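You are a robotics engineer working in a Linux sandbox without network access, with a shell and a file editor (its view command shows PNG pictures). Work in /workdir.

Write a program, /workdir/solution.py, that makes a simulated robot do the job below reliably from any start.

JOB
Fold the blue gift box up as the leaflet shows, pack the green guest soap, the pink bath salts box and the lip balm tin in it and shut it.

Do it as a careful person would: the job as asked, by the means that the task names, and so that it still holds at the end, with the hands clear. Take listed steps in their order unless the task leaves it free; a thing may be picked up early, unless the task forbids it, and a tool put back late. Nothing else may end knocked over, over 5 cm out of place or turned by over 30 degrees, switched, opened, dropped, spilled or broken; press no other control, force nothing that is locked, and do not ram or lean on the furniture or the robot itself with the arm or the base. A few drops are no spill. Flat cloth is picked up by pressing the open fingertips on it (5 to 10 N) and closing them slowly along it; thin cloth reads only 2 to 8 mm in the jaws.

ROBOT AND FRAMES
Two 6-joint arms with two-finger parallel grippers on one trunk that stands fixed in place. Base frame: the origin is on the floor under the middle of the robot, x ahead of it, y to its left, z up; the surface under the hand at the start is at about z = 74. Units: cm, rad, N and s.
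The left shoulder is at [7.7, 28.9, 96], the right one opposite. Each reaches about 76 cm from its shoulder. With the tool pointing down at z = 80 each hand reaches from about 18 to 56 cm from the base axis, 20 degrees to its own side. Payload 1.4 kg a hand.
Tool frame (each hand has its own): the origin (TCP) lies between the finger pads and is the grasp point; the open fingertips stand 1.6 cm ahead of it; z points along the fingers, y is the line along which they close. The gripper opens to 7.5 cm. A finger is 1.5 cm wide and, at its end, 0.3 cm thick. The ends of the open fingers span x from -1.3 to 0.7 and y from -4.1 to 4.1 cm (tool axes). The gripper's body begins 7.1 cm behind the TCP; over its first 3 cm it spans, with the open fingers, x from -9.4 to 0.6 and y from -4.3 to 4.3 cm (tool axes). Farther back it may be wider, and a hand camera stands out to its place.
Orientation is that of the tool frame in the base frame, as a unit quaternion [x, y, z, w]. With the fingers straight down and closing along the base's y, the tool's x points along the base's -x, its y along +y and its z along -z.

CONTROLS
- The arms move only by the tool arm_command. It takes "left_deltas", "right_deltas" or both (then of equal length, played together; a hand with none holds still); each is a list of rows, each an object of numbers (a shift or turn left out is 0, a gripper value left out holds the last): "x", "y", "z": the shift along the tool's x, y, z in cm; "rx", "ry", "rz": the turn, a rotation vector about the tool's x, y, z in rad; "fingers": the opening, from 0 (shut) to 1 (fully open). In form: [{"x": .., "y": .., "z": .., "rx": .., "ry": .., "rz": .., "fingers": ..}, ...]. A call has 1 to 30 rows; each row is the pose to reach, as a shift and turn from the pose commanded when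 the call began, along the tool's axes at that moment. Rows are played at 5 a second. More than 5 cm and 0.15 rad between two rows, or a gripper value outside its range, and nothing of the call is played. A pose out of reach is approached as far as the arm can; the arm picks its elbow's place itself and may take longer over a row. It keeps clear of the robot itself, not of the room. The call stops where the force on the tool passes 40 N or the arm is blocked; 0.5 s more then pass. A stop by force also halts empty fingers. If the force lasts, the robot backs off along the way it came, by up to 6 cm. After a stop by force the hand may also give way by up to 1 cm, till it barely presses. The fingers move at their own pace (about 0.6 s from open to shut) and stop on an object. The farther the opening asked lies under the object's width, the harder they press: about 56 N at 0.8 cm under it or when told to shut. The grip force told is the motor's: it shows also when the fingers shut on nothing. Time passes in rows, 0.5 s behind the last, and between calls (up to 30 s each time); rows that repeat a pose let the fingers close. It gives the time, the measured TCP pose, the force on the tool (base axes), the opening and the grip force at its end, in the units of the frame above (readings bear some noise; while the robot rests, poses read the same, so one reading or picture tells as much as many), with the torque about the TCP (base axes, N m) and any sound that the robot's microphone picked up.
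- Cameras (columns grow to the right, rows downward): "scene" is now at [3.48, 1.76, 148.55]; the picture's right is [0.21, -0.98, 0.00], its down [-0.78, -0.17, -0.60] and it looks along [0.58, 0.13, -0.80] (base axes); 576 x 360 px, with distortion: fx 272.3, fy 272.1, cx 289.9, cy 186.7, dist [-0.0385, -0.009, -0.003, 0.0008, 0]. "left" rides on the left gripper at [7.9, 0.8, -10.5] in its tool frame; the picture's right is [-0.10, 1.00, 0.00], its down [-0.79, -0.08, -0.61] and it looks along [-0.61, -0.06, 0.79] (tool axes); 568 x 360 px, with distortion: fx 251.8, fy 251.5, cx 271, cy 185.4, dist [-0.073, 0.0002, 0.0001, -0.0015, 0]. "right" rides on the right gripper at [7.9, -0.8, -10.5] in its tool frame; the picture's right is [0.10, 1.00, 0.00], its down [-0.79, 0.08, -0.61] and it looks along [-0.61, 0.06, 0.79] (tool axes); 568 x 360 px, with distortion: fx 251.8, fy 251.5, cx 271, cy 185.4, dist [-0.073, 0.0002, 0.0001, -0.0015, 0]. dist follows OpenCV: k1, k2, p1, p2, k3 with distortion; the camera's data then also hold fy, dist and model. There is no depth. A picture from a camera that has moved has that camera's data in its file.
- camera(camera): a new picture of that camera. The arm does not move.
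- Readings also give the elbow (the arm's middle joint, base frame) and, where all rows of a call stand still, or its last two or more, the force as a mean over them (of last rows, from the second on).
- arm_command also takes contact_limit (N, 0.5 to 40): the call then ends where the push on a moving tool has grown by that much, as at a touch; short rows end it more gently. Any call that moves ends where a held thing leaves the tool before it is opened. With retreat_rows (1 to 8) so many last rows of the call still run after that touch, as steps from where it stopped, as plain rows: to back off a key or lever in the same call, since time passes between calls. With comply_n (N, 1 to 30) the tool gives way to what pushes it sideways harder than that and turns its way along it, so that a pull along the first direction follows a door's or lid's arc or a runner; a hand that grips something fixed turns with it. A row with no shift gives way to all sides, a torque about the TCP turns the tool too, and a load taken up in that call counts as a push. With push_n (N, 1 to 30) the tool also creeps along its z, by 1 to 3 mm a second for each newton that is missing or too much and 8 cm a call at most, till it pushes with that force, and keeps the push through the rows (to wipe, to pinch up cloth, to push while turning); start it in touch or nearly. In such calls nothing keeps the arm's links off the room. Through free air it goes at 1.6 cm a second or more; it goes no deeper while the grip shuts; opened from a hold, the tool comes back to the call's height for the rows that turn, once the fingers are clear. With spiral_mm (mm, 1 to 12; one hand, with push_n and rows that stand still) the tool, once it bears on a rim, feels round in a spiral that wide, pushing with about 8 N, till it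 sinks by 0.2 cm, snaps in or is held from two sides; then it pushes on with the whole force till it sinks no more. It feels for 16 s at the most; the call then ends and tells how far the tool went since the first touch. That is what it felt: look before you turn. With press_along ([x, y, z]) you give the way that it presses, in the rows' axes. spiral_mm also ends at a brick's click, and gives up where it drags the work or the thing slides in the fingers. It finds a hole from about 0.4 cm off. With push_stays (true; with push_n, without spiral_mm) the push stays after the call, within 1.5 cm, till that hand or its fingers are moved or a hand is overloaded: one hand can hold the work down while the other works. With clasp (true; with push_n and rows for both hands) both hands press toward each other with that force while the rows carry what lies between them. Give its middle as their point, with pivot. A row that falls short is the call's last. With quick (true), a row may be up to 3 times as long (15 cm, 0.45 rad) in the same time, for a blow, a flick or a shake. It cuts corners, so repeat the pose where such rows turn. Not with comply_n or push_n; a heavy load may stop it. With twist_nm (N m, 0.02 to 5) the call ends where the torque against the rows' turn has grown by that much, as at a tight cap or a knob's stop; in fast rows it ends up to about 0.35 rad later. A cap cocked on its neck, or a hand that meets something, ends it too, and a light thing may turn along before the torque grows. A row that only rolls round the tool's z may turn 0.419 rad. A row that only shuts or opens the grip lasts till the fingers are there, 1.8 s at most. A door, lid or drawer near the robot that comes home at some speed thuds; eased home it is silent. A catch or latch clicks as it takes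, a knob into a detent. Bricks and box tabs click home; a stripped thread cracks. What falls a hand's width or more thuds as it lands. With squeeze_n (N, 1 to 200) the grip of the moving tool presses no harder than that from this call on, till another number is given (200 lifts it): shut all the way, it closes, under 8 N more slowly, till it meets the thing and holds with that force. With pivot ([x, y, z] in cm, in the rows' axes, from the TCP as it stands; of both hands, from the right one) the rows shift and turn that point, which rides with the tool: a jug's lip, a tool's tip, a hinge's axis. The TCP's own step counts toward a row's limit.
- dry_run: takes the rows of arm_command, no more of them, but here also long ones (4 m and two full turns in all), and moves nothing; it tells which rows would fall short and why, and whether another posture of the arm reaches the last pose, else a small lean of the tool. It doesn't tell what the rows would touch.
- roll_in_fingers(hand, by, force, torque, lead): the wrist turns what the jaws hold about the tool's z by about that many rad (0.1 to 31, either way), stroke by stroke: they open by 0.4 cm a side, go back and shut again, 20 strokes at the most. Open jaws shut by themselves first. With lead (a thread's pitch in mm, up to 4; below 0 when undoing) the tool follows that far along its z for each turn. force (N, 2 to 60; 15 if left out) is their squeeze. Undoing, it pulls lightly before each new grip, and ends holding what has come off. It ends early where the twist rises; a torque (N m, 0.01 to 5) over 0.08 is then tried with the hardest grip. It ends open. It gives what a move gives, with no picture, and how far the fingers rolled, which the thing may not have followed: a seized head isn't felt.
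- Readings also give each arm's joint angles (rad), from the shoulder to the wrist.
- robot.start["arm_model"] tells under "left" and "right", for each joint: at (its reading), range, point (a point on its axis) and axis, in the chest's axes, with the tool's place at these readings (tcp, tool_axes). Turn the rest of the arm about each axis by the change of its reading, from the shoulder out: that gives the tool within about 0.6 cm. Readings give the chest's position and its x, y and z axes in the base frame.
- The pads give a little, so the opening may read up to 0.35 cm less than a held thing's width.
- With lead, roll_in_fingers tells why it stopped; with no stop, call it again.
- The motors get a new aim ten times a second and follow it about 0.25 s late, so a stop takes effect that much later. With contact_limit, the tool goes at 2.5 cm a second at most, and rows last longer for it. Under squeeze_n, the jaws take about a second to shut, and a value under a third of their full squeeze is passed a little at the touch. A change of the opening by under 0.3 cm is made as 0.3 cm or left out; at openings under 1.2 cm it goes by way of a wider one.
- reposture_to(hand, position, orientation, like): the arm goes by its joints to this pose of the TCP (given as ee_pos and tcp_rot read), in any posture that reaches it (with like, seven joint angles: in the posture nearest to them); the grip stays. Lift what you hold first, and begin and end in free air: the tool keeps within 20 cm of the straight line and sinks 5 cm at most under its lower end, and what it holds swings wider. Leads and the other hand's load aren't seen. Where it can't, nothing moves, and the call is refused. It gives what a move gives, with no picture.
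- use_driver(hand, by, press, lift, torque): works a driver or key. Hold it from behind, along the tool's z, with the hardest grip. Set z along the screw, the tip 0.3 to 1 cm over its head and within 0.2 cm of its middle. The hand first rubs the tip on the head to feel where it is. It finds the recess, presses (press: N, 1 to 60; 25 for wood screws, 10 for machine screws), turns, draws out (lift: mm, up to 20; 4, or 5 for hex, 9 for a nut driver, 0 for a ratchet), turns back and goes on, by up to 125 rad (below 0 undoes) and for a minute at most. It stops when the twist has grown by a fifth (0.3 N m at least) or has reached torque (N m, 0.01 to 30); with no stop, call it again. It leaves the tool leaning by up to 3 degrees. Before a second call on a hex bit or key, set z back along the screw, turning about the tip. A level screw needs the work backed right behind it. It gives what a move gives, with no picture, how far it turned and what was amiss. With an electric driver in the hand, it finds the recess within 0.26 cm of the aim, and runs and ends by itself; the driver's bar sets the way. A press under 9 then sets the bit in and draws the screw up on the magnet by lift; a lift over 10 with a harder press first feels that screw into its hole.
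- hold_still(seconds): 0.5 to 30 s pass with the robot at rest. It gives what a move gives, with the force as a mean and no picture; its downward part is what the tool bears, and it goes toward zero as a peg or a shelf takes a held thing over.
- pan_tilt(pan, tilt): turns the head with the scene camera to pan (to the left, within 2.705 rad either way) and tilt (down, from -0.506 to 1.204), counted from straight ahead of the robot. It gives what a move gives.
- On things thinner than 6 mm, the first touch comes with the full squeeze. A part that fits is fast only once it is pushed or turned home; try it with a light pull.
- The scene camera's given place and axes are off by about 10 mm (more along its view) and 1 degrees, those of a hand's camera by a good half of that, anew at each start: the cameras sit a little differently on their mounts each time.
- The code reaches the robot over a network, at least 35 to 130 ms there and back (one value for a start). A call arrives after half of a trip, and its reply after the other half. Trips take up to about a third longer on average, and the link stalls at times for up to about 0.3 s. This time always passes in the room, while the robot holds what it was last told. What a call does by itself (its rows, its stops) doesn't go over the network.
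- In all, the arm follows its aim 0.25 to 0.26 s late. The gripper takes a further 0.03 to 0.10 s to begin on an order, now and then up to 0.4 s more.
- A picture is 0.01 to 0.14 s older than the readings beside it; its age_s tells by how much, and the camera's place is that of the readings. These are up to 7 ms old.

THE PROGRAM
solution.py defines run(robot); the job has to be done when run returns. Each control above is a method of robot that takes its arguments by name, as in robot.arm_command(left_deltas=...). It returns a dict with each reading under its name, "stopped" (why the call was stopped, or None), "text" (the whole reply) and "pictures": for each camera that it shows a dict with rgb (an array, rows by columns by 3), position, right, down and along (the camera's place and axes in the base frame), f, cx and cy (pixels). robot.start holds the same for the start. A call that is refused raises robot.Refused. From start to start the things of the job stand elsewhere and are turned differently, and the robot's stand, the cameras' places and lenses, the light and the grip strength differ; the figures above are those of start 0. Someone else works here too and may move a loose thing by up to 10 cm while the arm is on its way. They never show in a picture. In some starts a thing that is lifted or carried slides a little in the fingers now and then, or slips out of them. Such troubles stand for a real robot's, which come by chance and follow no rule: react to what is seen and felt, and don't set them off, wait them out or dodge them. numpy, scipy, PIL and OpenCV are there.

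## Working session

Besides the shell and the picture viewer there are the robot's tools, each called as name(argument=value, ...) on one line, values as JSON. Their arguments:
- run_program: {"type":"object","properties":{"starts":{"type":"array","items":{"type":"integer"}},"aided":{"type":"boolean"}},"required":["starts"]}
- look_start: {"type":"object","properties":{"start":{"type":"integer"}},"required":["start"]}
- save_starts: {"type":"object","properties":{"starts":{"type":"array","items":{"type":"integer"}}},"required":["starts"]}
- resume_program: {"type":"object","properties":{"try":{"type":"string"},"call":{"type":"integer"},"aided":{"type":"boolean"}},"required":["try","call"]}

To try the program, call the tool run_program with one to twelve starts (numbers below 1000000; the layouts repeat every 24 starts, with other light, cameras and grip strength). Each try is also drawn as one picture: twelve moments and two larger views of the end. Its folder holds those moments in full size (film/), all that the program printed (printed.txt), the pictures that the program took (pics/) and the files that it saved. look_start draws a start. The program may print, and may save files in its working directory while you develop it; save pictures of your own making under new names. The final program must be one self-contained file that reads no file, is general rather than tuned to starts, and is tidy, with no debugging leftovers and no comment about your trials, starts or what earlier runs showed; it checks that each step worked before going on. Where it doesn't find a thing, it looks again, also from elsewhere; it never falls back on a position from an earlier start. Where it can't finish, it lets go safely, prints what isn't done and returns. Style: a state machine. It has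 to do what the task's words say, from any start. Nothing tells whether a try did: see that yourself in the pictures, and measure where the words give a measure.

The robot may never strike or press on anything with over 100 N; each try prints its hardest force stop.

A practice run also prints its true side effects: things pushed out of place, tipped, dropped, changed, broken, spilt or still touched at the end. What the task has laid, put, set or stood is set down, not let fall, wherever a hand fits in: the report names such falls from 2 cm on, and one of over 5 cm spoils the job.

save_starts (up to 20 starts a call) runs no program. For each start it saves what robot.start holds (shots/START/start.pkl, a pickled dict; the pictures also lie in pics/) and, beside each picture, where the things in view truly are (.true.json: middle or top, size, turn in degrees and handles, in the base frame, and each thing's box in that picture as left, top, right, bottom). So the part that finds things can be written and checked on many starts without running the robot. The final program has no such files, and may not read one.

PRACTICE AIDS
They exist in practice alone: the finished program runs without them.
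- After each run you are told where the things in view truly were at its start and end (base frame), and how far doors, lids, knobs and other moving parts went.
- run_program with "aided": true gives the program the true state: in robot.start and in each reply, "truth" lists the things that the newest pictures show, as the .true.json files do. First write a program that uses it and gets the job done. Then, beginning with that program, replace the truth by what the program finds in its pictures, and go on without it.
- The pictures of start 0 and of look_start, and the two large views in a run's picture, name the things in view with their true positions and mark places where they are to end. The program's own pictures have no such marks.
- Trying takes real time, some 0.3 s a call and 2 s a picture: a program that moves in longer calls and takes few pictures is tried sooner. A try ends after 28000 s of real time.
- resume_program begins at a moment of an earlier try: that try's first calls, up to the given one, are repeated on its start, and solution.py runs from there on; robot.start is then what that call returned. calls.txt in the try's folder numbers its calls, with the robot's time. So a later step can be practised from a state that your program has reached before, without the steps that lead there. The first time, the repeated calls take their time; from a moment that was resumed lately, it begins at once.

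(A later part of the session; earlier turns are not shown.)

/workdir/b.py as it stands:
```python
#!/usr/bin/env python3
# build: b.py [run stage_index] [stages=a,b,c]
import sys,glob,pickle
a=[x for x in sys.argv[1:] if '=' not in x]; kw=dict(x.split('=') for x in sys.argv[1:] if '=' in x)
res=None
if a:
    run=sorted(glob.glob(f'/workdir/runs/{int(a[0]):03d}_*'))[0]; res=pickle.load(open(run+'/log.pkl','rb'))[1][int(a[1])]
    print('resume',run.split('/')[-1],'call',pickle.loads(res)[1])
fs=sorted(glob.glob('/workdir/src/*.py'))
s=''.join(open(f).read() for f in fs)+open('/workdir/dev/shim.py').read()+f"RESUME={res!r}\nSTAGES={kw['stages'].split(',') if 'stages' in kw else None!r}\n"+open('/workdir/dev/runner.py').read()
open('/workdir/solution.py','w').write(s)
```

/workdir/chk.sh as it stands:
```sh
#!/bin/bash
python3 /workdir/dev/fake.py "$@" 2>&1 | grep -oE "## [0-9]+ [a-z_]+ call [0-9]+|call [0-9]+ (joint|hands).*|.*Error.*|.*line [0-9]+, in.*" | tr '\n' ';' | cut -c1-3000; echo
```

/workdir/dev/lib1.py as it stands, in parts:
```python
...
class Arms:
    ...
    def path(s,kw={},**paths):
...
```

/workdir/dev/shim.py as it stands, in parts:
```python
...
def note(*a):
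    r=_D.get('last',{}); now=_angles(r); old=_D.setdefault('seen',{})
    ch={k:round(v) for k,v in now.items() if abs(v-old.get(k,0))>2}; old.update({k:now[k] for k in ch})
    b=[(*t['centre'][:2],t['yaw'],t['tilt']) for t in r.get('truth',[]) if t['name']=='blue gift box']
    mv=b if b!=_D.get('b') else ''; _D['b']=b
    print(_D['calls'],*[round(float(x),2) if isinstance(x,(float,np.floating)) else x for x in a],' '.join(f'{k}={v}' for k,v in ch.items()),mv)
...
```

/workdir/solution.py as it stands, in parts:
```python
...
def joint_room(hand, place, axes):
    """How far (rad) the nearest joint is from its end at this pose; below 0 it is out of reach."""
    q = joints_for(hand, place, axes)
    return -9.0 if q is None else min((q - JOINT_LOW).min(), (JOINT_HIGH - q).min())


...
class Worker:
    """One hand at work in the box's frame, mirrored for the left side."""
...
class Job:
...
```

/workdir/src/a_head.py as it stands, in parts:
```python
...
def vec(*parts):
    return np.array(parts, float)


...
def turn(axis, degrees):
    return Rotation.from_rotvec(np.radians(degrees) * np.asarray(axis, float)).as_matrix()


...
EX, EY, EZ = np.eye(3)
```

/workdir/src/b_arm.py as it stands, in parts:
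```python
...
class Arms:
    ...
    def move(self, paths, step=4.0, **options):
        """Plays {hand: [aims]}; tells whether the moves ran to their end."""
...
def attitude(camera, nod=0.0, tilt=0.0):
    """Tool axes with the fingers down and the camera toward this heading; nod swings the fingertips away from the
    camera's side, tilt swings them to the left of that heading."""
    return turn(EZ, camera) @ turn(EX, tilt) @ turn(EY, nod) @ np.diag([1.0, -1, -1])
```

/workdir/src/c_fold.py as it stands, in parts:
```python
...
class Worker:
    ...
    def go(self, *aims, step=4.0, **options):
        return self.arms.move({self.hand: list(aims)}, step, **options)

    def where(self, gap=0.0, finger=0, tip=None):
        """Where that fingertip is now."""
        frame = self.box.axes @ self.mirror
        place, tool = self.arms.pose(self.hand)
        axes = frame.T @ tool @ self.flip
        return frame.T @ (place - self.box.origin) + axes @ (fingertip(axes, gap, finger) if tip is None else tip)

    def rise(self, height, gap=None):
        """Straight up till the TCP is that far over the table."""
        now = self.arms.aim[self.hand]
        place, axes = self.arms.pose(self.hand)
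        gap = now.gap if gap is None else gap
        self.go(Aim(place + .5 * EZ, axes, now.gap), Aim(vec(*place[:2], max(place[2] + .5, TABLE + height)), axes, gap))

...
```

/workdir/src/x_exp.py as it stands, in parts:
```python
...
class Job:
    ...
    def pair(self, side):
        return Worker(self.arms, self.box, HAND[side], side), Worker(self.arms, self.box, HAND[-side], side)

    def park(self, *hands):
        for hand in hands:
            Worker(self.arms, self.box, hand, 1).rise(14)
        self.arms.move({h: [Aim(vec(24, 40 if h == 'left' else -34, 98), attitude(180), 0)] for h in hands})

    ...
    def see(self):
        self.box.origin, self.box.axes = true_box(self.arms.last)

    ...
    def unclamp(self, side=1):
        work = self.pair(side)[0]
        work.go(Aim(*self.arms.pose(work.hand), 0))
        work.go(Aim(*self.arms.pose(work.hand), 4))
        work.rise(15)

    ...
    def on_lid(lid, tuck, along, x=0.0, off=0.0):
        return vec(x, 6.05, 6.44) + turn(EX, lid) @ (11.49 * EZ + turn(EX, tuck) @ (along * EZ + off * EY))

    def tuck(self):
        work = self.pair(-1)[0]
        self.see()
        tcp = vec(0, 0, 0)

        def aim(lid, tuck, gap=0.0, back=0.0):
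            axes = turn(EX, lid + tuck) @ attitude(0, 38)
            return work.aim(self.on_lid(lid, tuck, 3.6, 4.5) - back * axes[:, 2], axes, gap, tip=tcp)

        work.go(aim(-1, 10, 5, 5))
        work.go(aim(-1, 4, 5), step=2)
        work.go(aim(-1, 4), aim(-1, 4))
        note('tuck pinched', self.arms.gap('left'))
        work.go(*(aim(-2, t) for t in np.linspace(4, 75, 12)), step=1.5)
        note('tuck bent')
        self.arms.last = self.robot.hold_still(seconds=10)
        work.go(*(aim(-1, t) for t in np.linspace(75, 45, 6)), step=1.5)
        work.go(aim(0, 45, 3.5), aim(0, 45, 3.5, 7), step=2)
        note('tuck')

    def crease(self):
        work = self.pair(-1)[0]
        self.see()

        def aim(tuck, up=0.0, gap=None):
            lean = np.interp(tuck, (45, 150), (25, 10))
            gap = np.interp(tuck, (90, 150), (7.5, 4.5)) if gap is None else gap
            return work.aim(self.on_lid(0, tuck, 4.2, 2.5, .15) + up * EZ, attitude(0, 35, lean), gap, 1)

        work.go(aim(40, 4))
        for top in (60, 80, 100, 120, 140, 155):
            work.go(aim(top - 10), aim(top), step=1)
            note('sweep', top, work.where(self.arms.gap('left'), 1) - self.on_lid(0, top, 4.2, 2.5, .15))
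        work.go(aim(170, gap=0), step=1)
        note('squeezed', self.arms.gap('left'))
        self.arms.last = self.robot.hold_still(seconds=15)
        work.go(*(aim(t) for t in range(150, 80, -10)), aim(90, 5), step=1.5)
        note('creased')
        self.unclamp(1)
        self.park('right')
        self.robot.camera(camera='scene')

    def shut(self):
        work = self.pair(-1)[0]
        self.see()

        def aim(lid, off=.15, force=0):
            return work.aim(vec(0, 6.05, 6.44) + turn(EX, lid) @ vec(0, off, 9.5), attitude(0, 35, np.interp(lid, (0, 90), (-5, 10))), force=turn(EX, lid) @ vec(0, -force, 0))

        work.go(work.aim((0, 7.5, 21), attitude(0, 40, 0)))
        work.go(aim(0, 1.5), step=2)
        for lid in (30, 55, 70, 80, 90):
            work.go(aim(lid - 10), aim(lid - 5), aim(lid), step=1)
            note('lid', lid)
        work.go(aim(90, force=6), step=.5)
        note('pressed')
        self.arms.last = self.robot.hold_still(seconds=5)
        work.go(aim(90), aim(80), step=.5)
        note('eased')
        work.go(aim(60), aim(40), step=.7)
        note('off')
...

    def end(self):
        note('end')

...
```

```bash
cd /workdir && python3 - <<'E'
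s=open('src/x_exp.py').read()
a=s.index("    def crease(self)"); b=s.index("    def end(self)")
s=s[:a]+'''    def crease(self):
        work = self.pair(-1)[0]
        self.see()

        def aim(tuck, up=0.0, gap=None, push=0.0):
            lean = np.interp(tuck, (45, 150), (25, 10))
            gap = np.interp(tuck, (90, 150), (7.5, 4.5)) if gap is None else gap
            return work.aim(self.on_lid(1, tuck, 4.7, 2.5, .15) + up * EZ, attitude(0, 35, lean), gap, 1, force=turn(EX, tuck) @ vec(0, -push, 0))

        def loaded(tuck):
            return aim(tuck, push=np.interp(tuck, (40, 80, 125, 155), (0, 3, 5, 6)))

        work.go(aim(40, 4))
        for top in (60, 80, 100, 120, 140):
            work.go(loaded(top - 10), loaded(top), step=1)
            note('sweep', top, work.where(self.arms.gap('left'), 1) - self.on_lid(1, top, 4.7, 2.5, .15))
        work.go(work.aim(self.on_lid(0, 0, -3.2, 2.5, -.2), attitude(0, 35, 5), 0), step=1)
        note('squeezed', self.arms.gap('left'))
        self.arms.last = self.robot.hold_still(seconds=15)
        work.go(*(aim(t) for t in range(140, 80, -10)), aim(90, 5), step=1.5)
        note('creased')
        self.unclamp(1)
        self.park('right')
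        self.robot.camera(camera='scene')

    def shut(self):
        work = self.pair(-1)[0]
        self.see()

        def aim(lid, force=0, up=0.0):
            return work.aim(self.on_lid(lid, 0, 0) + turn(EX, lid) @ vec(0, np.interp(lid, (0, 60), (-1.2, .15)), np.interp(lid, (0, 40, 70), (.1, 0, -1))) + up * EZ,
                            attitude(0, np.interp(lid, (0, 60), (35, 15)), 10), force=-force * EZ)

        work.go(aim(0, up=5))
        work.go(aim(0, 3), step=1)
        for lid in (15, 30, 45, 60, 70, 80, 90):
            work.go(aim(lid - 10, 3), aim(lid - 5, 3), aim(lid, 3), step=1)
            note('lid', lid, work.where())
        work.go(aim(90, force=8), step=.5)
        note('pressed', work.where())
        self.arms.last = self.robot.hold_still(seconds=5)
        work.go(aim(90), aim(80), step=.5)
        note('eased')
        work.go(aim(60), aim(40), step=.7)
        note('off')
        self.robot.camera(camera='scene')

'''+s[b:]
open('src/x_exp.py','w').write(s)
E
./b.py && ./chk.sh 39 13.2 look,wing,wing_left,tuck,crease,shut; ./b.py 50 15
```

```text
## 0 look call 0;## 1 wing call 5;call 6 joint 0.1 left [-0.28  0.22  2.07  1.12  0.82 -1.96];## 2 wing_left call 22;call 26 joint 0.11 left [-0.3   0.26  1.8   1.32  0.91 -1.95];call 31 joint 0.11 left [-0.23  0.59  1.34  1.42  0.83 -1.88];## 3 tuck call 43;## 4 crease call 50;## 5 shut call 65;

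resume 050_start9 call 271
```

resume_program(try="050_start9", call=271, aided=true)

```text
start 9: the program ran to its end; ended at 707 s after 29 calls; force stops 0; side effects: gift box flap is still touched; picture: runs/051_start9/film.png
truly, at the start (base frame, cm): blue gift box middle [39.8, 12.2, 74.1], turned -88.0 degrees; green guest soap middle [39.4, -25.8, 75.4], turned 126.0 degrees; blue gift box inside top [40.2, 12.2, 74.3], turned -88.0 degrees; pink bath salts box middle [45.7, -21.2, 75.4], turned 126.0 degrees; lip balm tin middle [51.9, -16.6, 75.3], turned 126.0 degrees; blue gift box front wall middle [30.8, 11.8, 74.1], turned to 0.0 degrees (shut 90.0, open 0.0); blue gift box right inner wall middle [40.6, -7.7, 74.1], turned to 0.0 degrees (shut 90.0, open 0.0); wooden gift tray middle [45.7, -21.2, 74.5], turned 126.0 degrees; blue gift box right front ear middle [31.4, -0.3, 74.1], turned to -0.0 degrees (shut 90.0, open 0.0); blue gift box left front ear middle [30.4, 23.9, 74.1], turned to -0.0 degrees (shut 90.0, open 0.0); blue gift box right wall top middle [40.5, -4.3, 74.1], turned to 0.0 degrees (shut 90.0, open 0.0); blue gift box right outer wall middle [40.3, -0.8, 74.1], turned to -0.0 degrees (shut 90.0, open 0.0); blue gift box left outer wall middle [39.2, 25.2, 74.1], turned to -0.0 degrees (shut 90.0, open 0.0); blue gift box back wall middle [48.8, 12.6, 74.1], turned to -0.0 degrees (shut 90.0, open 0.0); blue gift box left wall top middle [39.1, 28.7, 74.1], turned to 0.0 degrees (shut 90.0, open 0.0); blue gift box right back ear middle [49.2, 0.5, 74.1], turned to 0.0 degrees (shut 90.0, open 0.0)
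truly, at the end (base frame, cm): blue gift box middle [39.5, 13.2, 74.1], turned -93.0 degrees; green guest soap middle [39.6, 19.3, 75.3], turned 177.0 degrees; blue gift box inside top [39.9, 13.1, 74.3], turned -93.0 degrees; pink bath salts box middle [39.0, 8.5, 75.3], turned 177.0 degrees; lip balm tin middle [39.5, 13.8, 75.2], turned 108.0 degrees; blue gift box tuck flap middle [40.5, 13.1, 92.4], turned to 64.2 degrees (shut 90.0, open 0.0); blue gift box lid middle [44.3, 12.9, 86.1], turned to 10.8 degrees (shut 90.0, open 0.0); blue gift box right lid wing middle [41.6, 4.6, 85.7], turned to 96.6 degrees (shut 90.0, open 0.0); blue gift box left lid wing middle [42.4, 21.4, 85.7], turned to 97.5 degrees (shut 90.0, open 0.0); blue gift box front wall middle [33.6, 13.5, 77.3], turned to 89.9 degrees (shut 90.0, open 0.0); blue gift box right wall top middle [39.0, 3.7, 80.5], turned to 89.2 degrees (shut 90.0, open 0.0); blue gift box left wall top middle [40.0, 22.7, 80.5], turned to 83.7 degrees (shut 90.0, open 0.0); blue gift box back wall middle [45.4, 12.9, 77.3], turned to 90.2 degrees (shut 90.0, open 0.0); blue gift box right inner wall middle [39.0, 4.0, 77.4], turned to 90.2 degrees (shut 90.0, open 0.0); blue gift box left inner wall middle [39.9, 22.3, 77.4], turned to 95.6 degrees (shut 90.0, open 0.0); blue gift box right outer wall middle [39.0, 3.3, 77.3], turned to 89.6 degrees (shut 90.0, open 0.0)
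truly, parts that move: blue gift box front wall turns from 90 (shut) to 0 (open) degrees: 0 at the start, 0 to 90.9 on the way, 89.9 at the end; blue gift box right inner wall turns from 90 (shut) to 0 (open) degrees: 0 at the start, 0 to 90.9 on the way, 90.2 at the end; blue gift box right front ear turns from 90 (shut) to 0 (open) degrees: -0 at the start, -0 to -0 on the way, -0 at the end; blue gift box left front ear turns from 90 (shut) to 0 (open) degrees: -0 at the start, -0 to -0 on the way, -0 at the end; blue gift box right wall top turns from 90 (shut) to 0 (open) degrees: 0 at the start, 0 to 89.2 on the way, 89.2 at the end; blue gift box right outer wall turns from 90 (shut) to 0 (open) degrees: -0 at the start, -0 to 89.6 on the way, 89.6 at the end; blue gift box left outer wall turns from 90 (shut) to 0 (open) degrees: -0 at the start, -0 to 89.6 on the way, 89.6 at the end; blue gift box back wall turns from 90 (shut) to 0 (open) degrees: -0 at the start, -0 to 91.2 on the way, 90.2 at the end
## 15 crease call 271
273 sweep 60 [ 0.05 -0.78 -0.26] tuck=69 front=90 Rin=90 Rtop=89 Rout=90 Lwing=98 Rwing=97 back=90 Lin=96 Ltop=83 [(39.0, 13.2, -92.0, 0)]
274 sweep 80 [ 0.24 -1.32 -0.54] tuck=85 lid=2 
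275 sweep 100 [ 0.23 -0.95 -0.69] tuck=104 
276 sweep 120 [0.27 0.34 0.29] tuck=116 lid=-2 back=87 
277 sweep 140 [0.15 3.23 2.29] lid=-21 back=84 
278 squeezed 0.0 lid=-29 
280 creased tuck=69 back=90 lid=-10 
## 16 shut call 286
289 lid 15 [ 0.04  2.62 17.53] tuck=92 lid=4 Lout=90 
290 lid 30 [ 0.08  0.15 16.53] lid=17 
291 lid 45 [ 0.14 -2.34 14.51] tuck=99 lid=33 
292 lid 60 [ 0.31 -4.32 11.32] tuck=104 lid=36 [(39.5, 13.2, -93.0, 0)]
293 lid 70 [ 0.42 -4.78  9.28] tuck=69 lid=16 
294 lid 80 [ 0.4  -5.21  7.71] tuck=75 
295 lid 90 [ 0.5  -5.31  5.98] tuck=90 lid=20 
296 pressed [ 0.9  -6.66  4.98] tuck=93 lid=26 
298 eased tuck=69 lid=18 
299 off tuck=64 lid=11 
## 17 end call 300
300 end
```

```bash
cd /workdir && python3 - <<'E'
s=open('src/x_exp.py').read()
a=s.index("    def shut(self)"); b=s.index("    def end(self)")
s=s[:a]+'''    def shut(self):
        work, help_ = self.pair(-1)
        self.see()
        hinge = vec(0, 6.05, 6.44)

        def spot(lid, tuck):
            return self.on_lid(lid, tuck, 4, 0, .15)

        def aim(at, lean=15, gap=7.5, push=0.0, down=0.0):
            way = (hinge - at) / np.linalg.norm(hinge - at)
            return work.aim(at, attitude(0, 25, lean), gap, 1, force=push * way - down * EZ)

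        work.go(aim(spot(-10, 69) + 4 * EZ, 25))
        for lid, tuck, lean in ((-10, 69, 25), (10, 78, 22), (30, 80, 18), (46, 82, 15)):
            work.go(aim(spot(lid, tuck), lean, down=1), step=1)
            note('lower', lid, tuck, work.where(7.5, 1) - spot(lid, tuck))
        stop = attitude(0, 45, 5)
        help_.go(help_.aim((14, 12, 14), stop), help_.aim((0, 9, 8), stop))
        help_.go(help_.aim((0, 8.5, 4.5), stop), help_.aim((0, 6.7, 4.5), stop), step=1)
        note('stop', help_.where())
        self.robot.camera(camera='scene')
        for lid, tuck, push in ((52, 95, 1.8), (56, 108, 3), (60, 116, 3.5), (67, 114, 3.5)):
            self.arms.move({'left': [aim(spot(lid, tuck), push=push)], 'right': [help_.aim((0, 6.7, 4.5), stop, force=(0, -.7 * push, 0))]}, step=.6)
            note('guide', lid, tuck, work.where(7.5, 1), spot(lid, tuck))
        self.robot.camera(camera='scene')
        for y, z, lean, gap, push, down in ((-4.4, 7, 8, 5, 3, 1), (-6.2, 7.3, 3, 4.5, 0, 2), (-7, 6.7, 0, 4, 0, 4)):
            self.arms.move({'left': [aim(vec(0, y, z), lean, gap, push, down)], 'right': [help_.aim((0, 6.7, 4.5), stop, force=(0, -.7 * push, 0))]}, step=.6)
            note('hand over', work.where(gap, 1))
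        work.go(aim(vec(0, -7.5, 6.6), 0, 4, 0, 10), step=.5)
        note('pressed', work.where(4, -1))
        self.arms.last = self.robot.hold_still(seconds=3)
        work.go(aim(vec(0, -7.5, 6.6), 0, 4), aim(vec(0, -7.5, 8), 0, 4), step=.5)
        note('eased')
        work.go(aim(vec(0, -8, 14), 10, 6), step=.7)
        note('off')
        self.robot.camera(camera='scene')

'''+s[b:]
open('src/x_exp.py','w').write(s)
E
./b.py && ./chk.sh 39 13.2 look,shut; ./b.py 51 16
```

```text
## 0 look call 0;## 1 shut call 5;call 11 joint -9.0 right None;call 11 hands 0.0 root1 root1;call 12 joint -9.0 right None;call 12 hands 0.0 fin1 body;call 14 joint -9.0 right None;call 14 hands 0.0 fin1 body;call 15 joint -9.0 right None;call 15 hands 0.0 tip1 fin-1;call 16 joint -9.0 right None;call 16 hands 0.0 tip1 fin-1;call 17 joint -9.0 right None;call 17 hands 0.0 tip1 fin-1;call 19 joint -9.0 right None;call 19 hands 0.0 tip1 fin-1;call 20 joint -9.0 right None;call 20 hands 0.0 root1 body;call 21 joint -9.0 right None;call 21 hands 1.8 root1 body;call 22 hands 2.4 body body;call 24 hands 2.2 root1 body;call 25 hands 1.6 fin1 body;

resume 051_start9 call 286
```

```bash
cd /workdir && python3 - <<'E'
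s=open('src/x_exp.py').read()
s=s.replace('''        work, help_ = self.pair(-1)
        self.see()
        hinge = vec(0, 6.05, 6.44)''','''        work, help_ = self.pair(-1)[0], self.pair(1)[0]
        self.see()
        hinge = vec(0, 6.05, 6.44)''')
open('src/x_exp.py','w').write(s)
E
./b.py && ./chk.sh 39 13.2 look,shut; ./b.py 51 16
```

```text
## 0 look call 0;## 1 shut call 5;call 11 hands 0.7 fin1 body;call 12 hands 0.0 tip1 body;call 14 hands 0.0 tip1 body;call 15 hands 0.0 tip1 root1;call 16 hands 0.0 tip1 fin1;call 17 hands 0.0 tip1 fin1;call 19 hands 0.0 tip1 fin1;call 20 hands 0.0 fin1 fin1;call 21 hands 1.7 root1 body;call 22 hands 2.4 body body;call 24 hands 2.3 root1 body;call 25 hands 1.9 root1 body;

resume 051_start9 call 286
```

```bash
cd /workdir && sed -i 's/stop = attitude(0, 45, 5)/stop = attitude(0, 55, -18)/; s/(0, 6.7, 4.5)/(.5, 6.4, 4.8)/g; s/(0, 8.5, 4.5)/(.5, 8.5, 4.8)/; s/return work.aim(at, attitude(0, 25, lean), gap, 1, force=push/return work.aim(at, attitude(0, 35, lean), gap, 1, force=push/' src/x_exp.py && ./b.py && ./chk.sh 39 13.2 look,shut; ./b.py 51 16
```

```text
## 0 look call 0;## 1 shut call 5;call 15 hands 1.4 tip1 fin1;call 16 hands 0.4 tip1 fin1;call 17 hands 0.3 tip1 fin1;call 19 hands 1.0 tip1 fin1;

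resume 051_start9 call 286
```

resume_program(try="051_start9", call=286, aided=true)

```text
start 9: the program ran to its end; ended at 718 s after 21 calls; force stops 0; side effects: gift box lid is still touched; picture: runs/052_start9/film.png
truly, at the start (base frame, cm): blue gift box middle [39.8, 12.2, 74.1], turned -88.0 degrees; green guest soap middle [39.4, -25.8, 75.4], turned 126.0 degrees; blue gift box inside top [40.2, 12.2, 74.3], turned -88.0 degrees; pink bath salts box middle [45.7, -21.2, 75.4], turned 126.0 degrees; lip balm tin middle [51.9, -16.6, 75.3], turned 126.0 degrees; blue gift box front wall middle [30.8, 11.8, 74.1], turned to 0.0 degrees (shut 90.0, open 0.0); blue gift box right inner wall middle [40.6, -7.7, 74.1], turned to 0.0 degrees (shut 90.0, open 0.0); wooden gift tray middle [45.7, -21.2, 74.5], turned 126.0 degrees; blue gift box right front ear middle [31.4, -0.3, 74.1], turned to -0.0 degrees (shut 90.0, open 0.0); blue gift box left front ear middle [30.4, 23.9, 74.1], turned to -0.0 degrees (shut 90.0, open 0.0); blue gift box right wall top middle [40.5, -4.3, 74.1], turned to 0.0 degrees (shut 90.0, open 0.0); blue gift box right outer wall middle [40.3, -0.8, 74.1], turned to -0.0 degrees (shut 90.0, open 0.0); blue gift box left outer wall middle [39.2, 25.2, 74.1], turned to -0.0 degrees (shut 90.0, open 0.0); blue gift box back wall middle [48.8, 12.6, 74.1], turned to -0.0 degrees (shut 90.0, open 0.0); blue gift box left wall top middle [39.1, 28.7, 74.1], turned to 0.0 degrees (shut 90.0, open 0.0); blue gift box right back ear middle [49.2, 0.5, 74.1], turned to 0.0 degrees (shut 90.0, open 0.0)
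truly, at the end (base frame, cm): blue gift box middle [31.3, 14.2, 74.1], turned -94.0 degrees; green guest soap middle [31.7, 20.5, 75.3], turned 176.0 degrees; blue gift box inside top [31.7, 14.2, 74.3], turned -94.0 degrees; pink bath salts box middle [30.9, 9.5, 75.3], turned 175.0 degrees; lip balm tin middle [31.5, 14.9, 75.2], turned 107.0 degrees; blue gift box tuck flap middle [33.6, 14.1, 92.7], turned to 68.9 degrees (shut 90.0, open 0.0); blue gift box lid middle [36.7, 13.8, 86.2], turned to 2.7 degrees (shut 90.0, open 0.0); blue gift box back wall middle [37.1, 13.8, 77.3], turned to 91.2 degrees (shut 90.0, open 0.0); blue gift box right lid wing middle [33.7, 5.6, 86.1], turned to 96.6 degrees (shut 90.0, open 0.0); blue gift box left lid wing middle [35.0, 22.4, 86.1], turned to 97.5 degrees (shut 90.0, open 0.0); blue gift box right wall top middle [30.6, 4.7, 80.5], turned to 89.3 degrees (shut 90.0, open 0.0); blue gift box left wall top middle [32.1, 23.7, 80.5], turned to 83.9 degrees (shut 90.0, open 0.0); blue gift box right back ear middle [33.8, 4.5, 77.1], turned to 89.5 degrees (shut 90.0, open 0.0); blue gift box front wall middle [25.4, 14.7, 77.3], turned to 89.9 degrees (shut 90.0, open 0.0); blue gift box right inner wall middle [30.6, 5.1, 77.4], turned to 90.1 degrees (shut 90.0, open 0.0); blue gift box left inner wall middle [32.0, 23.3, 77.4], turned to 95.5 degrees (shut 90.0, open 0.0)
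truly, parts that move: blue gift box front wall turns from 90 (shut) to 0 (open) degrees: 0 at the start, 0 to 89.9 on the way, 89.9 at the end; blue gift box right inner wall turns from 90 (shut) to 0 (open) degrees: 0 at the start, 0 to 90.4 on the way, 90.1 at the end; blue gift box right front ear turns from 90 (shut) to 0 (open) degrees: -0 at the start, -0 to 89.5 on the way, 89.5 at the end; blue gift box left front ear turns from 90 (shut) to 0 (open) degrees: -0 at the start, -0 to -0 on the way, -0 at the end; blue gift box right wall top turns from 90 (shut) to 0 (open) degrees: 0 at the start, 0 to 89.3 on the way, 89.3 at the end; blue gift box right outer wall turns from 90 (shut) to 0 (open) degrees: -0 at the start, -0 to 89.6 on the way, 89.6 at the end; blue gift box left outer wall turns from 90 (shut) to 0 (open) degrees: -0 at the start, -0 to 89.6 on the way, 89.6 at the end; blue gift box back wall turns from 90 (shut) to 0 (open) degrees: -0 at the start, -0 to 91.2 on the way, 91.2 at the end
## 16 shut call 286
288 lower -10 69 [ 0.01 -0.3  -0.14] tuck=74 lid=-11 Lwing=98 Rwing=97 back=90 Ltop=84 Rtop=89 Rbe=90 Lin=96 Rin=90 Lout=90 [(39.0, 13.2, -92.0, 0)]
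289 lower 10 78 [-0.02  0.53  0.34] tuck=84 lid=1 front=90 
290 lower 30 80 [-0.14  0.51  0.33] tuck=93 lid=17 
291 lower 46 82 [-0.36  3.3   2.19] tuck=70 lid=4 [(39.0, 13.1, -93.0, 0)]
293 stop [0.43 7.51 5.06] Rout=90 [(38.5, 13.0, -96.0, 0)]
295 guide 52 95 [-0.25 -2.48 11.45] [ 0.   -5.31 10.24] lid=7 [(37.8, 13.5, -102.0, 0)]
296 guide 56 108 [-0.12 -1.77 10.23] [ 0.   -4.72  9.06] tuck=78 [(37.7, 13.5, -102.0, 0)]
297 guide 60 116 [-0.15 -1.19  9.5 ] [ 0.   -4.33  8.21] tuck=90 [(37.6, 13.6, -103.0, 0)]
298 guide 67 114 [-0.38 -0.88  8.94] [ 0.   -4.61  6.93] tuck=98 
300 hand over [-0.26  0.52  9.33] tuck=105 [(37.7, 13.3, -99.0, 0)]
301 hand over [-0.05 -1.31  9.33] lid=14 tuck=92 [(38.0, 13.1, -97.0, 0)]
302 hand over [-0.09 -1.19  9.27]  
303 pressed [-0.11  2.7  10.01]  
305 eased lid=12 [(36.7, 13.3, -97.0, 1)]
306 off tuck=69 lid=3 [(31.3, 14.2, -94.0, 0)]
## 17 end call 307
307 end
```

```bash
cd /workdir && python3 - <<'E'
s=open('src/x_exp.py').read()
a=s.index("    def crease(self)"); b=s.index("    def end(self)")
s=s[:a]+'''    def crease(self):
        work = self.pair(-1)[0]
        self.see()

        def aim(tuck, lean, gap, force, up=0.0):
            return work.aim(self.on_lid(1, tuck, 4.5, 2.5, .15) + up * EZ, attitude(0, 42, lean), gap, 1, force=(0, *force))

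        work.go(aim(40, 22, 7, (0, 0), 4))
        for a in ((45, 22, 7, (0, 0)), (60, 20, 7, (0, -.5)), (80, 15, 7, (0, -2)), (100, 8, 6, (0, -3.5)), (115, 4, 4.9, (0, -4.5)), (128, 2, 4, (0, -6)), (142, 2, 3.1, (0, -6))):
            work.go(aim(*a), step=1)
            note('sweep', a[0], work.where(self.arms.gap('left'), 1) - self.on_lid(1, a[0], 4.5, 2.5, .15))
        work.go(work.aim(self.on_lid(3, 0, -3.5, 2.5, -.3), attitude(0, 42, 3), 0, force=-3 * EZ), step=.7)
        note('squeezed', self.arms.gap('left'), work.where())
        self.arms.last = self.robot.hold_still(seconds=10)
        self.unclamp(1)
        self.park('right')
        note('creased')
        self.robot.camera(camera='scene')

    def shut(self):
        work = self.pair(-1)[0]

        def aim(lid, gap=0.0, down=3.0, lean=None, along=-3.5):
            return work.aim(self.on_lid(lid, 0, along, 2.5, .15), attitude(0, 42 if lean is None else 30, lid if lean is None else lean), gap, -1, force=-down * EZ)

        for lid in (15, 30, 45):
            work.go(aim(lid - 5), aim(lid), step=1)
            note('lid', lid, work.where())
        work.go(aim(50, 5, 1, 30), step=1)
        note('opened')
        for lid, lean in ((60, 20), (70, 10), (80, 0), (90, -3)):
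            work.go(aim(lid, 6, 2, lean), step=1)
            note('lid', lid, work.where(6, -1))
        work.go(aim(90, 6, 10, -3), step=.5)
        note('pressed', work.where(6, -1))
        self.arms.last = self.robot.hold_still(seconds=3)
        work.go(aim(90, 6, 0, 0), aim(80, 6, 0, 0), step=.5)
        note('eased')
        work.go(aim(50, 7.5, 0, 10), step=.7)
        work.rise(20)
        note('off')
        self.robot.camera(camera='scene')

'''+s[b:]
open('src/x_exp.py','w').write(s)
E
./b.py && ./chk.sh 39 13.2 look,wing,wing_left,tuck,crease,shut; ./b.py 50 15
```

```text
## 0 look call 0;## 1 wing call 5;call 6 joint 0.1 left [-0.28  0.22  2.07  1.12  0.82 -1.96];## 2 wing_left call 22;call 26 joint 0.11 left [-0.3   0.26  1.8   1.32  0.91 -1.95];call 31 joint 0.11 left [-0.23  0.59  1.34  1.42  0.83 -1.88];## 3 tuck call 43;## 4 crease call 50;## 5 shut call 66;

resume 050_start9 call 271
```

resume_program(try="050_start9", call=271, aided=true)

```text
start 9: the program ran to its end; ended at 695 s after 30 calls; force stops 0; side effects: none; picture: runs/053_start9/film.png
truly, at the start (base frame, cm): blue gift box middle [39.8, 12.2, 74.1], turned -88.0 degrees; green guest soap middle [39.4, -25.8, 75.4], turned 126.0 degrees; blue gift box inside top [40.2, 12.2, 74.3], turned -88.0 degrees; pink bath salts box middle [45.7, -21.2, 75.4], turned 126.0 degrees; lip balm tin middle [51.9, -16.6, 75.3], turned 126.0 degrees; blue gift box front wall middle [30.8, 11.8, 74.1], turned to 0.0 degrees (shut 90.0, open 0.0); blue gift box right inner wall middle [40.6, -7.7, 74.1], turned to 0.0 degrees (shut 90.0, open 0.0); wooden gift tray middle [45.7, -21.2, 74.5], turned 126.0 degrees; blue gift box right front ear middle [31.4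, -0.3, 74.1], turned to -0.0 degrees (shut 90.0, open 0.0); blue gift box left front ear middle [30.4, 23.9, 74.1], turned to -0.0 degrees (shut 90.0, open 0.0); blue gift box right wall top middle [40.5, -4.3, 74.1], turned to 0.0 degrees (shut 90.0, open 0.0); blue gift box right outer wall middle [40.3, -0.8, 74.1], turned to -0.0 degrees (shut 90.0, open 0.0); blue gift box left outer wall middle [39.2, 25.2, 74.1], turned to -0.0 degrees (shut 90.0, open 0.0); blue gift box back wall middle [48.8, 12.6, 74.1], turned to -0.0 degrees (shut 90.0, open 0.0); blue gift box left wall top middle [39.1, 28.7, 74.1], turned to 0.0 degrees (shut 90.0, open 0.0); blue gift box right back ear middle [49.2, 0.5, 74.1], turned to 0.0 degrees (shut 90.0, open 0.0)
truly, at the end (base frame, cm): blue gift box middle [33.8, 13.5, 74.1], turned -77.0 degrees; green guest soap middle [32.8, 19.7, 75.3], turned -167.0 degrees; blue gift box inside top [34.2, 13.6, 74.3], turned -77.0 degrees; pink bath salts box middle [35.2, 8.7, 75.3], turned -166.0 degrees; lip balm tin middle [34.3, 14.2, 75.2], turned 124.0 degrees; blue gift box tuck flap middle [28.4, 12.3, 88.2], turned to 40.1 degrees (shut 90.0, open 0.0); blue gift box lid middle [35.3, 13.9, 84.3], turned to 47.1 degrees (shut 90.0, open 0.0); blue gift box left lid wing middle [31.8, 21.7, 82.6], turned to 97.5 degrees (shut 90.0, open 0.0); blue gift box left wall top middle [31.7, 22.8, 80.5], turned to 84.2 degrees (shut 90.0, open 0.0); blue gift box right lid wing middle [35.6, 5.3, 82.6], turned to 96.1 degrees (shut 90.0, open 0.0); blue gift box back wall middle [39.5, 14.8, 77.3], turned to 91.2 degrees (shut 90.0, open 0.0); blue gift box right wall top middle [35.9, 4.2, 80.5], turned to 89.4 degrees (shut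 90.0, open 0.0); blue gift box left inner wall middle [31.8, 22.4, 77.4], turned to 95.1 degrees (shut 90.0, open 0.0); blue gift box left outer wall middle [31.6, 23.1, 77.3], turned to 89.6 degrees (shut 90.0, open 0.0); blue gift box front wall middle [28.1, 12.2, 77.3], turned to 90.1 degrees (shut 90.0, open 0.0); blue gift box right inner wall middle [35.9, 4.6, 77.4], turned to 89.9 degrees (shut 90.0, open 0.0)
truly, parts that move: blue gift box front wall turns from 90 (shut) to 0 (open) degrees: 0 at the start, 0 to 90.2 on the way, 90.1 at the end; blue gift box right inner wall turns from 90 (shut) to 0 (open) degrees: 0 at the start, 0 to 90.4 on the way, 89.9 at the end; blue gift box right front ear turns from 90 (shut) to 0 (open) degrees: -0 at the start, -0 to 89.5 on the way, 89.5 at the end; blue gift box left front ear turns from 90 (shut) to 0 (open) degrees: -0 at the start, -0 to -0 on the way, -0 at the end; blue gift box right wall top turns from 90 (shut) to 0 (open) degrees: 0 at the start, 0 to 89.4 on the way, 89.4 at the end; blue gift box right outer wall turns from 90 (shut) to 0 (open) degrees: -0 at the start, -0 to 89.6 on the way, 89.6 at the end; blue gift box left outer wall turns from 90 (shut) to 0 (open) degrees: -0 at the start, -0 to 89.6 on the way, 89.6 at the end; blue gift box back wall turns from 90 (shut) to 0 (open) degrees: -0 at the start, -0 to 91.2 on the way, 91.2 at the end
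## 15 crease call 271
273 sweep 45 [-0.05  0.09  0.13] Rfe=90 tuck=43 front=90 Rin=90 Rtop=89 Rout=90 Rbe=90 Rwing=97 Lwing=98 back=90 [(39.0, 13.2, -92.0, 0)]
274 sweep 60 [-0.14  0.15  0.14] tuck=50 lid=4 
275 sweep 80 [-0.03  0.14  0.48] tuck=65 
276 sweep 100 [-0.1   0.46  0.67] tuck=48 lid=16 
277 sweep 115 [-0.06  0.61  1.26] tuck=41 
278 sweep 128 [ 0.02 -0.21  1.96] lid=20 
279 sweep 142 [-0.03 -0.74  2.74]  
280 squeezed 0.0 [ 2.48  5.98 14.27] lid=10 Ltop=84 
286 creased tuck=39 Lin=95 Lout=90 [(39.0, 13.3, -91.0, 0)]
## 16 shut call 287
288 lid 15 [ 2.96  4.03 13.72] lid=17 [(38.3, 13.4, -88.0, 0)]
289 lid 30 [ 2.78  2.11 13.14] lid=32 
290 lid 45 [ 2.61 -0.04 11.48] lid=50 
291 opened lid=57 [(36.7, 13.4, -83.0, 0)]
292 lid 60 [ 2.45 -0.17 10.88] lid=71 [(35.0, 13.4, -79.0, 0)]
293 lid 70 [ 2.38 -0.62  9.57] lid=74 [(34.4, 13.5, -78.0, 0)]
294 lid 80 [ 2.34 -0.62  8.46] lid=77 
295 lid 90 [ 2.26 -0.62  8.11]  
296 pressed [ 2.52 -0.74  7.91]  
298 eased  
300 off lid=47 [(33.8, 13.5, -77.0, 0)]
## 17 end call 301
301 end
```

```bash
cd /workdir && cat > /tmp/q.py <<'E'
import sys; sys.path.insert(0,'/workdir'); sys.path.insert(0,'/workdir/dev')
from solution import *
import geo
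class B: pass
for st in ((39,13),(42,13),(36,13),(42,7)):
  b=B(); b.origin=vec(*st,74); b.axes=turn(EZ,-90)
  w=Worker(None,b,'left',-1)
  for nod,x in ((20,0),(30,0)):
    print(st,nod,x)
    for lid in (0,-15,-30,-45,-60,-75):
        row=[]
        for hand in (0,20,60,75,90,105,120,135):
            a=w.aim(Job.on_lid(lid,hand-lid,3.6,x),turn(EX,hand)@attitude(0,nod),tip=vec(0,0,0))
            row.append('%5.2f'%joint_room('left',*a[:2]))
        print('  ',lid,*row)
E
python3 /tmp/q.py
```

```text
(39, 13) 20 0
   0  0.28  0.82  0.48  0.29 -0.33 -0.85 -1.10 -1.20
   -15  0.20  0.80  0.56  0.38 -0.25 -0.74 -0.99 -1.10
   -30  0.12  0.80  0.63  0.40 -0.22 -0.66 -0.90 -1.00
   -45  0.04  0.82  0.70  0.36 -0.21 -0.61 -0.83 -0.92
   -60 -9.00  0.83  0.71  0.30 -0.22 -0.58 -0.77 -0.84
   -75 -9.00  0.82  0.71  0.23 -0.25 -0.57 -0.73 -0.77
(39, 13) 30 0
   0  0.37  0.86  0.41  0.23 -0.39 -0.88 -1.11 -1.20
   -15  0.30  0.83  0.50  0.33 -0.30 -0.76 -0.99 -1.10
   -30  0.24  0.81  0.58  0.34 -0.25 -0.67 -0.90 -1.00
   -45  0.20  0.80  0.65  0.30 -0.24 -0.62 -0.83 -0.92
   -60  0.17  0.78  0.68  0.24 -0.25 -0.59 -0.77 -0.84
   -75  0.13  0.78  0.67  0.17 -0.28 -0.58 -0.74 -0.77
(42, 13) 20 0
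   0  0.18  0.78  0.57  0.38 -0.23 -0.73 -0.99 -1.10
   -15  0.04  0.75  0.66  0.46 -0.16 -0.62 -0.88 -1.00
   -30 -9.00  0.74  0.72  0.45 -0.12 -0.55 -0.79 -0.90
   -45 -9.00  0.75  0.71  0.42 -0.11 -0.50 -0.72 -0.81
   -60 -9.00  0.78  0.70  0.37 -0.12 -0.47 -0.67 -0.72
   -75 -9.00  0.77  0.69  0.31 -0.15 -0.46 -0.62 -0.64
(42, 13) 30 0
   0  0.29  0.83  0.51  0.33 -0.28 -0.75 -0.99 -1.10
   -15  0.18  0.81  0.61  0.40 -0.20 -0.64 -0.88 -0.99
   -30  0.03  0.79  0.68  0.40 -0.15 -0.56 -0.79 -0.90
   -45 -9.00  0.78  0.67  0.37 -0.14 -0.51 -0.72 -0.81
   -60 -9.00  0.77  0.66  0.32 -0.15 -0.48 -0.67 -0.73
   -75 -9.00  0.76  0.66  0.26 -0.17 -0.47 -0.63 -0.65
(36, 13) 20 0
   0  0.35  0.84  0.39  0.20 -0.43 -0.98 -1.22 -1.31
   -15  0.30  0.83  0.47  0.28 -0.35 -0.86 -1.11 -1.21
   -30  0.26  0.85  0.53  0.35 -0.31 -0.78 -1.01 -1.11
   -45  0.24  0.87  0.59  0.29 -0.31 -0.72 -0.94 -1.02
   -60  0.26  0.85  0.63  0.22 -0.32 -0.69 -0.88 -0.95
   -75  0.31  0.84  0.66  0.14 -0.36 -0.68 -0.84 -0.88
(36, 13) 30 0
   0  0.44  0.89  0.32  0.13 -0.51 -1.02 -1.23 -1.31
   -15  0.39  0.86  0.40  0.23 -0.41 -0.89 -1.11 -1.20
   -30  0.36  0.84  0.47  0.28 -0.36 -0.80 -1.02 -1.11
   -45  0.35  0.82  0.54  0.23 -0.35 -0.74 -0.94 -1.02
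   -60  0.37  0.80  0.58  0.16 -0.36 -0.70 -0.88 -0.95
   -75  0.42  0.80  0.62  0.08 -0.39 -0.69 -0.84 -0.89
(42, 7) 20 0
   0  0.12  0.77  0.72  0.53 -0.10 -0.58 -0.85 -0.97
   -15 -9.00  0.73  0.81  0.54 -0.04 -0.49 -0.76 -0.88
   -30 -9.00  0.71  0.79  0.53 -0.01 -0.43 -0.68 -0.78
   -45 -9.00  0.67  0.77  0.50 -0.01 -0.39 -0.61 -0.69
   -60 -9.00  0.61  0.76  0.46 -0.01 -0.36 -0.56 -0.60
   -75 -9.00  0.60  0.75  0.41 -0.04 -0.35 -0.51 -0.50
(42, 7) 30 0
   0  0.30  0.90  0.64  0.44 -0.15 -0.60 -0.85 -0.97
   -15  0.15  0.86  0.73  0.46 -0.09 -0.51 -0.76 -0.87
   -30 -9.00  0.84  0.75  0.46 -0.06 -0.44 -0.68 -0.78
   -45 -9.00  0.81  0.74  0.43 -0.05 -0.40 -0.61 -0.69
   -60 -9.00  0.75  0.73  0.39 -0.05 -0.38 -0.56 -0.61
   -75 -9.00  0.73  0.72  0.34 -0.08 -0.37 -0.52 -0.53
```

```bash
cd /workdir && python3 - <<'E'
s=open('src/x_exp.py').read()
a=s.index("    def tuck(self)"); b=s.index("    def end(self)")
s=s[:a]+'''    def tuck(self):
        work = self.pair(-1)[0]
        self.see()
        tcp = vec(0, 0, 0)

        def aim(lid, hand, gap=0.0, back=0.0):
            axes = turn(EX, hand) @ attitude(0, 25)
            return work.aim(self.on_lid(lid, hand - lid, 3.8, 1) - back * axes[:, 2], axes, gap, tip=tcp)

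        def path(*keys):
            return [aim(*k) for a, b in zip(keys, keys[1:]) for k in np.linspace(a, b, 8)[1:]]

        work.go(work.aim((13, 4, 27), turn(EX, 15) @ attitude(0, 35), 5, tip=tcp), aim(-1, 12, 5, 4.5))
        work.go(aim(-1, 4, 5), step=2)
        work.go(aim(-1, 4), aim(-1, 4))
        note('tuck pinched', self.arms.gap('left'))
        for a, b in (((-1, 4), (-20, 70)), ((-20, 70), (-50, 76)), ((-50, 76), (-85, 74))):
            work.go(*path(a, b), step=1.5)
            note('tuck bent', b)
        self.robot.camera(camera='scene')
        self.arms.last = self.robot.hold_still(seconds=30)
        work.go(*path((-85, 74), (-28, 74)), step=1.5)
        work.go(aim(-28, 74, 3), aim(-28, 74, 3, 7), step=2)
        note('tuck')

    def crease(self):
        work, help_ = self.pair(-1)[0], self.pair(1)[0]
        self.see()
        work.go(work.aim((8, 6, 26), attitude(0, 35, 30)))

        def aim(lid, off=.15, force=0.0):
            return work.aim(vec(0, 6.05, 6.44) + turn(EX, lid) @ vec(0, off, 9.5), attitude(0, 40, np.interp(lid, (-40, 30, 90), (10, 0, 10))), force=turn(EX, lid) @ vec(0, -force, 0))

        work.go(work.aim((2, 15, 23), attitude(0, 40, 15)), aim(-30, 3))
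        note('behind')

    def shut(self):
        pass

'''+s[b:]
open('src/x_exp.py','w').write(s)
E
./b.py && ./chk.sh 39 13.2 look,wing,wing_left,tuck,crease; ./b.py 50 14
```

```text
## 0 look call 0;## 1 wing call 5;call 6 joint 0.1 left [-0.28  0.22  2.07  1.12  0.82 -1.96];## 2 wing_left call 22;call 26 joint 0.11 left [-0.3   0.26  1.8   1.32  0.91 -1.95];call 31 joint 0.11 left [-0.23  0.59  1.34  1.42  0.83 -1.88];## 3 tuck call 43;call 47 hands 0.9 body body;call 48 hands 0.5 body body;call 49 hands 1.6 body body;call 52 hands 0.1 body body;call 53 hands 0.2 body body;## 4 crease call 53;

resume 050_start9 call 264
```

```bash
cd /workdir && python3 - <<'E'
s=open('src/x_exp.py').read()
s=s.replace("turn(EX, hand) @ attitude(0, 25)","turn(EX, hand) @ attitude(0, 30)").replace("hand - lid, 3.8, 1)","hand - lid, 3.8, 3)")
a=s.index("    def crease(self)"); b=s.index("    def end(self)")
s=s[:a]+'''    def crease(self):
        work, help_ = self.pair(-1)[0], self.pair(1)[0]
        self.see()
        work.go(work.aim((10, 6, 25), attitude(0, 35, 30)), work.aim((2, 15.5, 23), attitude(0, 40, 10)))
        work.go(work.aim((0, 14.5, 14.5), attitude(0, 40, 5)), step=2)
        work.go(work.aim((0, 3.5, 15.3), attitude(0, 40, 0), force=(0, -1, 0)), step=1)
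        note('pushed')
        work.go(work.aim((0, 7.5, 15.5), attitude(0, 40, 0)), step=1)
        self.unclamp(1)
        stop = attitude(0, 55, 18)
        help_.go(help_.aim((3, -9, 11), stop), help_.aim((-.5, -8.5, 4.5), stop))
        help_.go(help_.aim((-.5, -6.3, 4.5), stop), step=1)
        note('stop')

    def shut(self):
        work, help_ = self.pair(-1)[0], self.pair(1)[0]
        self.see()

        def aim(lid, off=.15, force=1.0):
            return work.aim(vec(0, 6.05, 6.44) + turn(EX, lid) @ vec(0, off, 9), attitude(0, 40, -5), force=turn(EX, lid) @ vec(0, -force, 0))

        for lid in (30, 55, 70, 80, 90):
            work.go(aim(lid - 10), aim(lid - 5), aim(lid), step=1)
            note('lid', lid, work.where())
        self.robot.camera(camera='scene')
        work.go(aim(90, force=8), step=.5)
        note('pressed', work.where())
        self.arms.last = self.robot.hold_still(seconds=3)
        work.go(aim(90, 0, 0), aim(80, 0, 0), step=.5)
        note('eased')
        work.go(aim(60, 0, 0), aim(40, 0, 0), step=.7)
        note('off')
        self.robot.camera(camera='scene')

'''+s[b:]
open('src/x_exp.py','w').write(s)
E
./b.py && ./chk.sh 39 13.2 look,wing,wing_left,tuck,crease,shut; ./b.py 50 14
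```

```text
## 0 look call 0;## 1 wing call 5;call 6 joint 0.1 left [-0.28  0.22  2.07  1.12  0.82 -1.96];## 2 wing_left call 22;call 26 joint 0.11 left [-0.3   0.26  1.8   1.32  0.91 -1.95];call 31 joint 0.11 left [-0.23  0.59  1.34  1.42  0.83 -1.88];## 3 tuck call 43;call 53 joint 0.11 left [ 0.3  -0.01  2.94 -1.11  1.33 -1.49];## 4 crease call 53;## 5 shut call 62;call 65 hands 2.2 fin-1 body;call 66 hands 1.6 body body;call 67 hands 0.5 body body;call 69 hands 0.0 body body;call 71 hands 0.0 body body;call 72 hands 2.2 body body;

resume 050_start9 call 264
```

```bash
cd /workdir && sed -i 's/vec(0, off, 9), attitude(0, 40, -5)/vec(.5, off, 8.5), attitude(0, 50, -10)/; s/stop = attitude(0, 55, 18)/stop = attitude(0, 55, 25)/; s/(-.5, -6.3, 4.5)/(-.5, -6.1, 4.8)/' src/x_exp.py && ./b.py && ./chk.sh 39 13.2 look,shut; ./chk.sh 39 13.2 look,wing,wing_left,tuck,crease,shut | grep -o '## 4.*'; ./b.py 50 14
```

```text
## 0 look call 0;## 1 shut call 5;

## 4 crease call 53;## 5 shut call 62;
resume 050_start9 call 264
```

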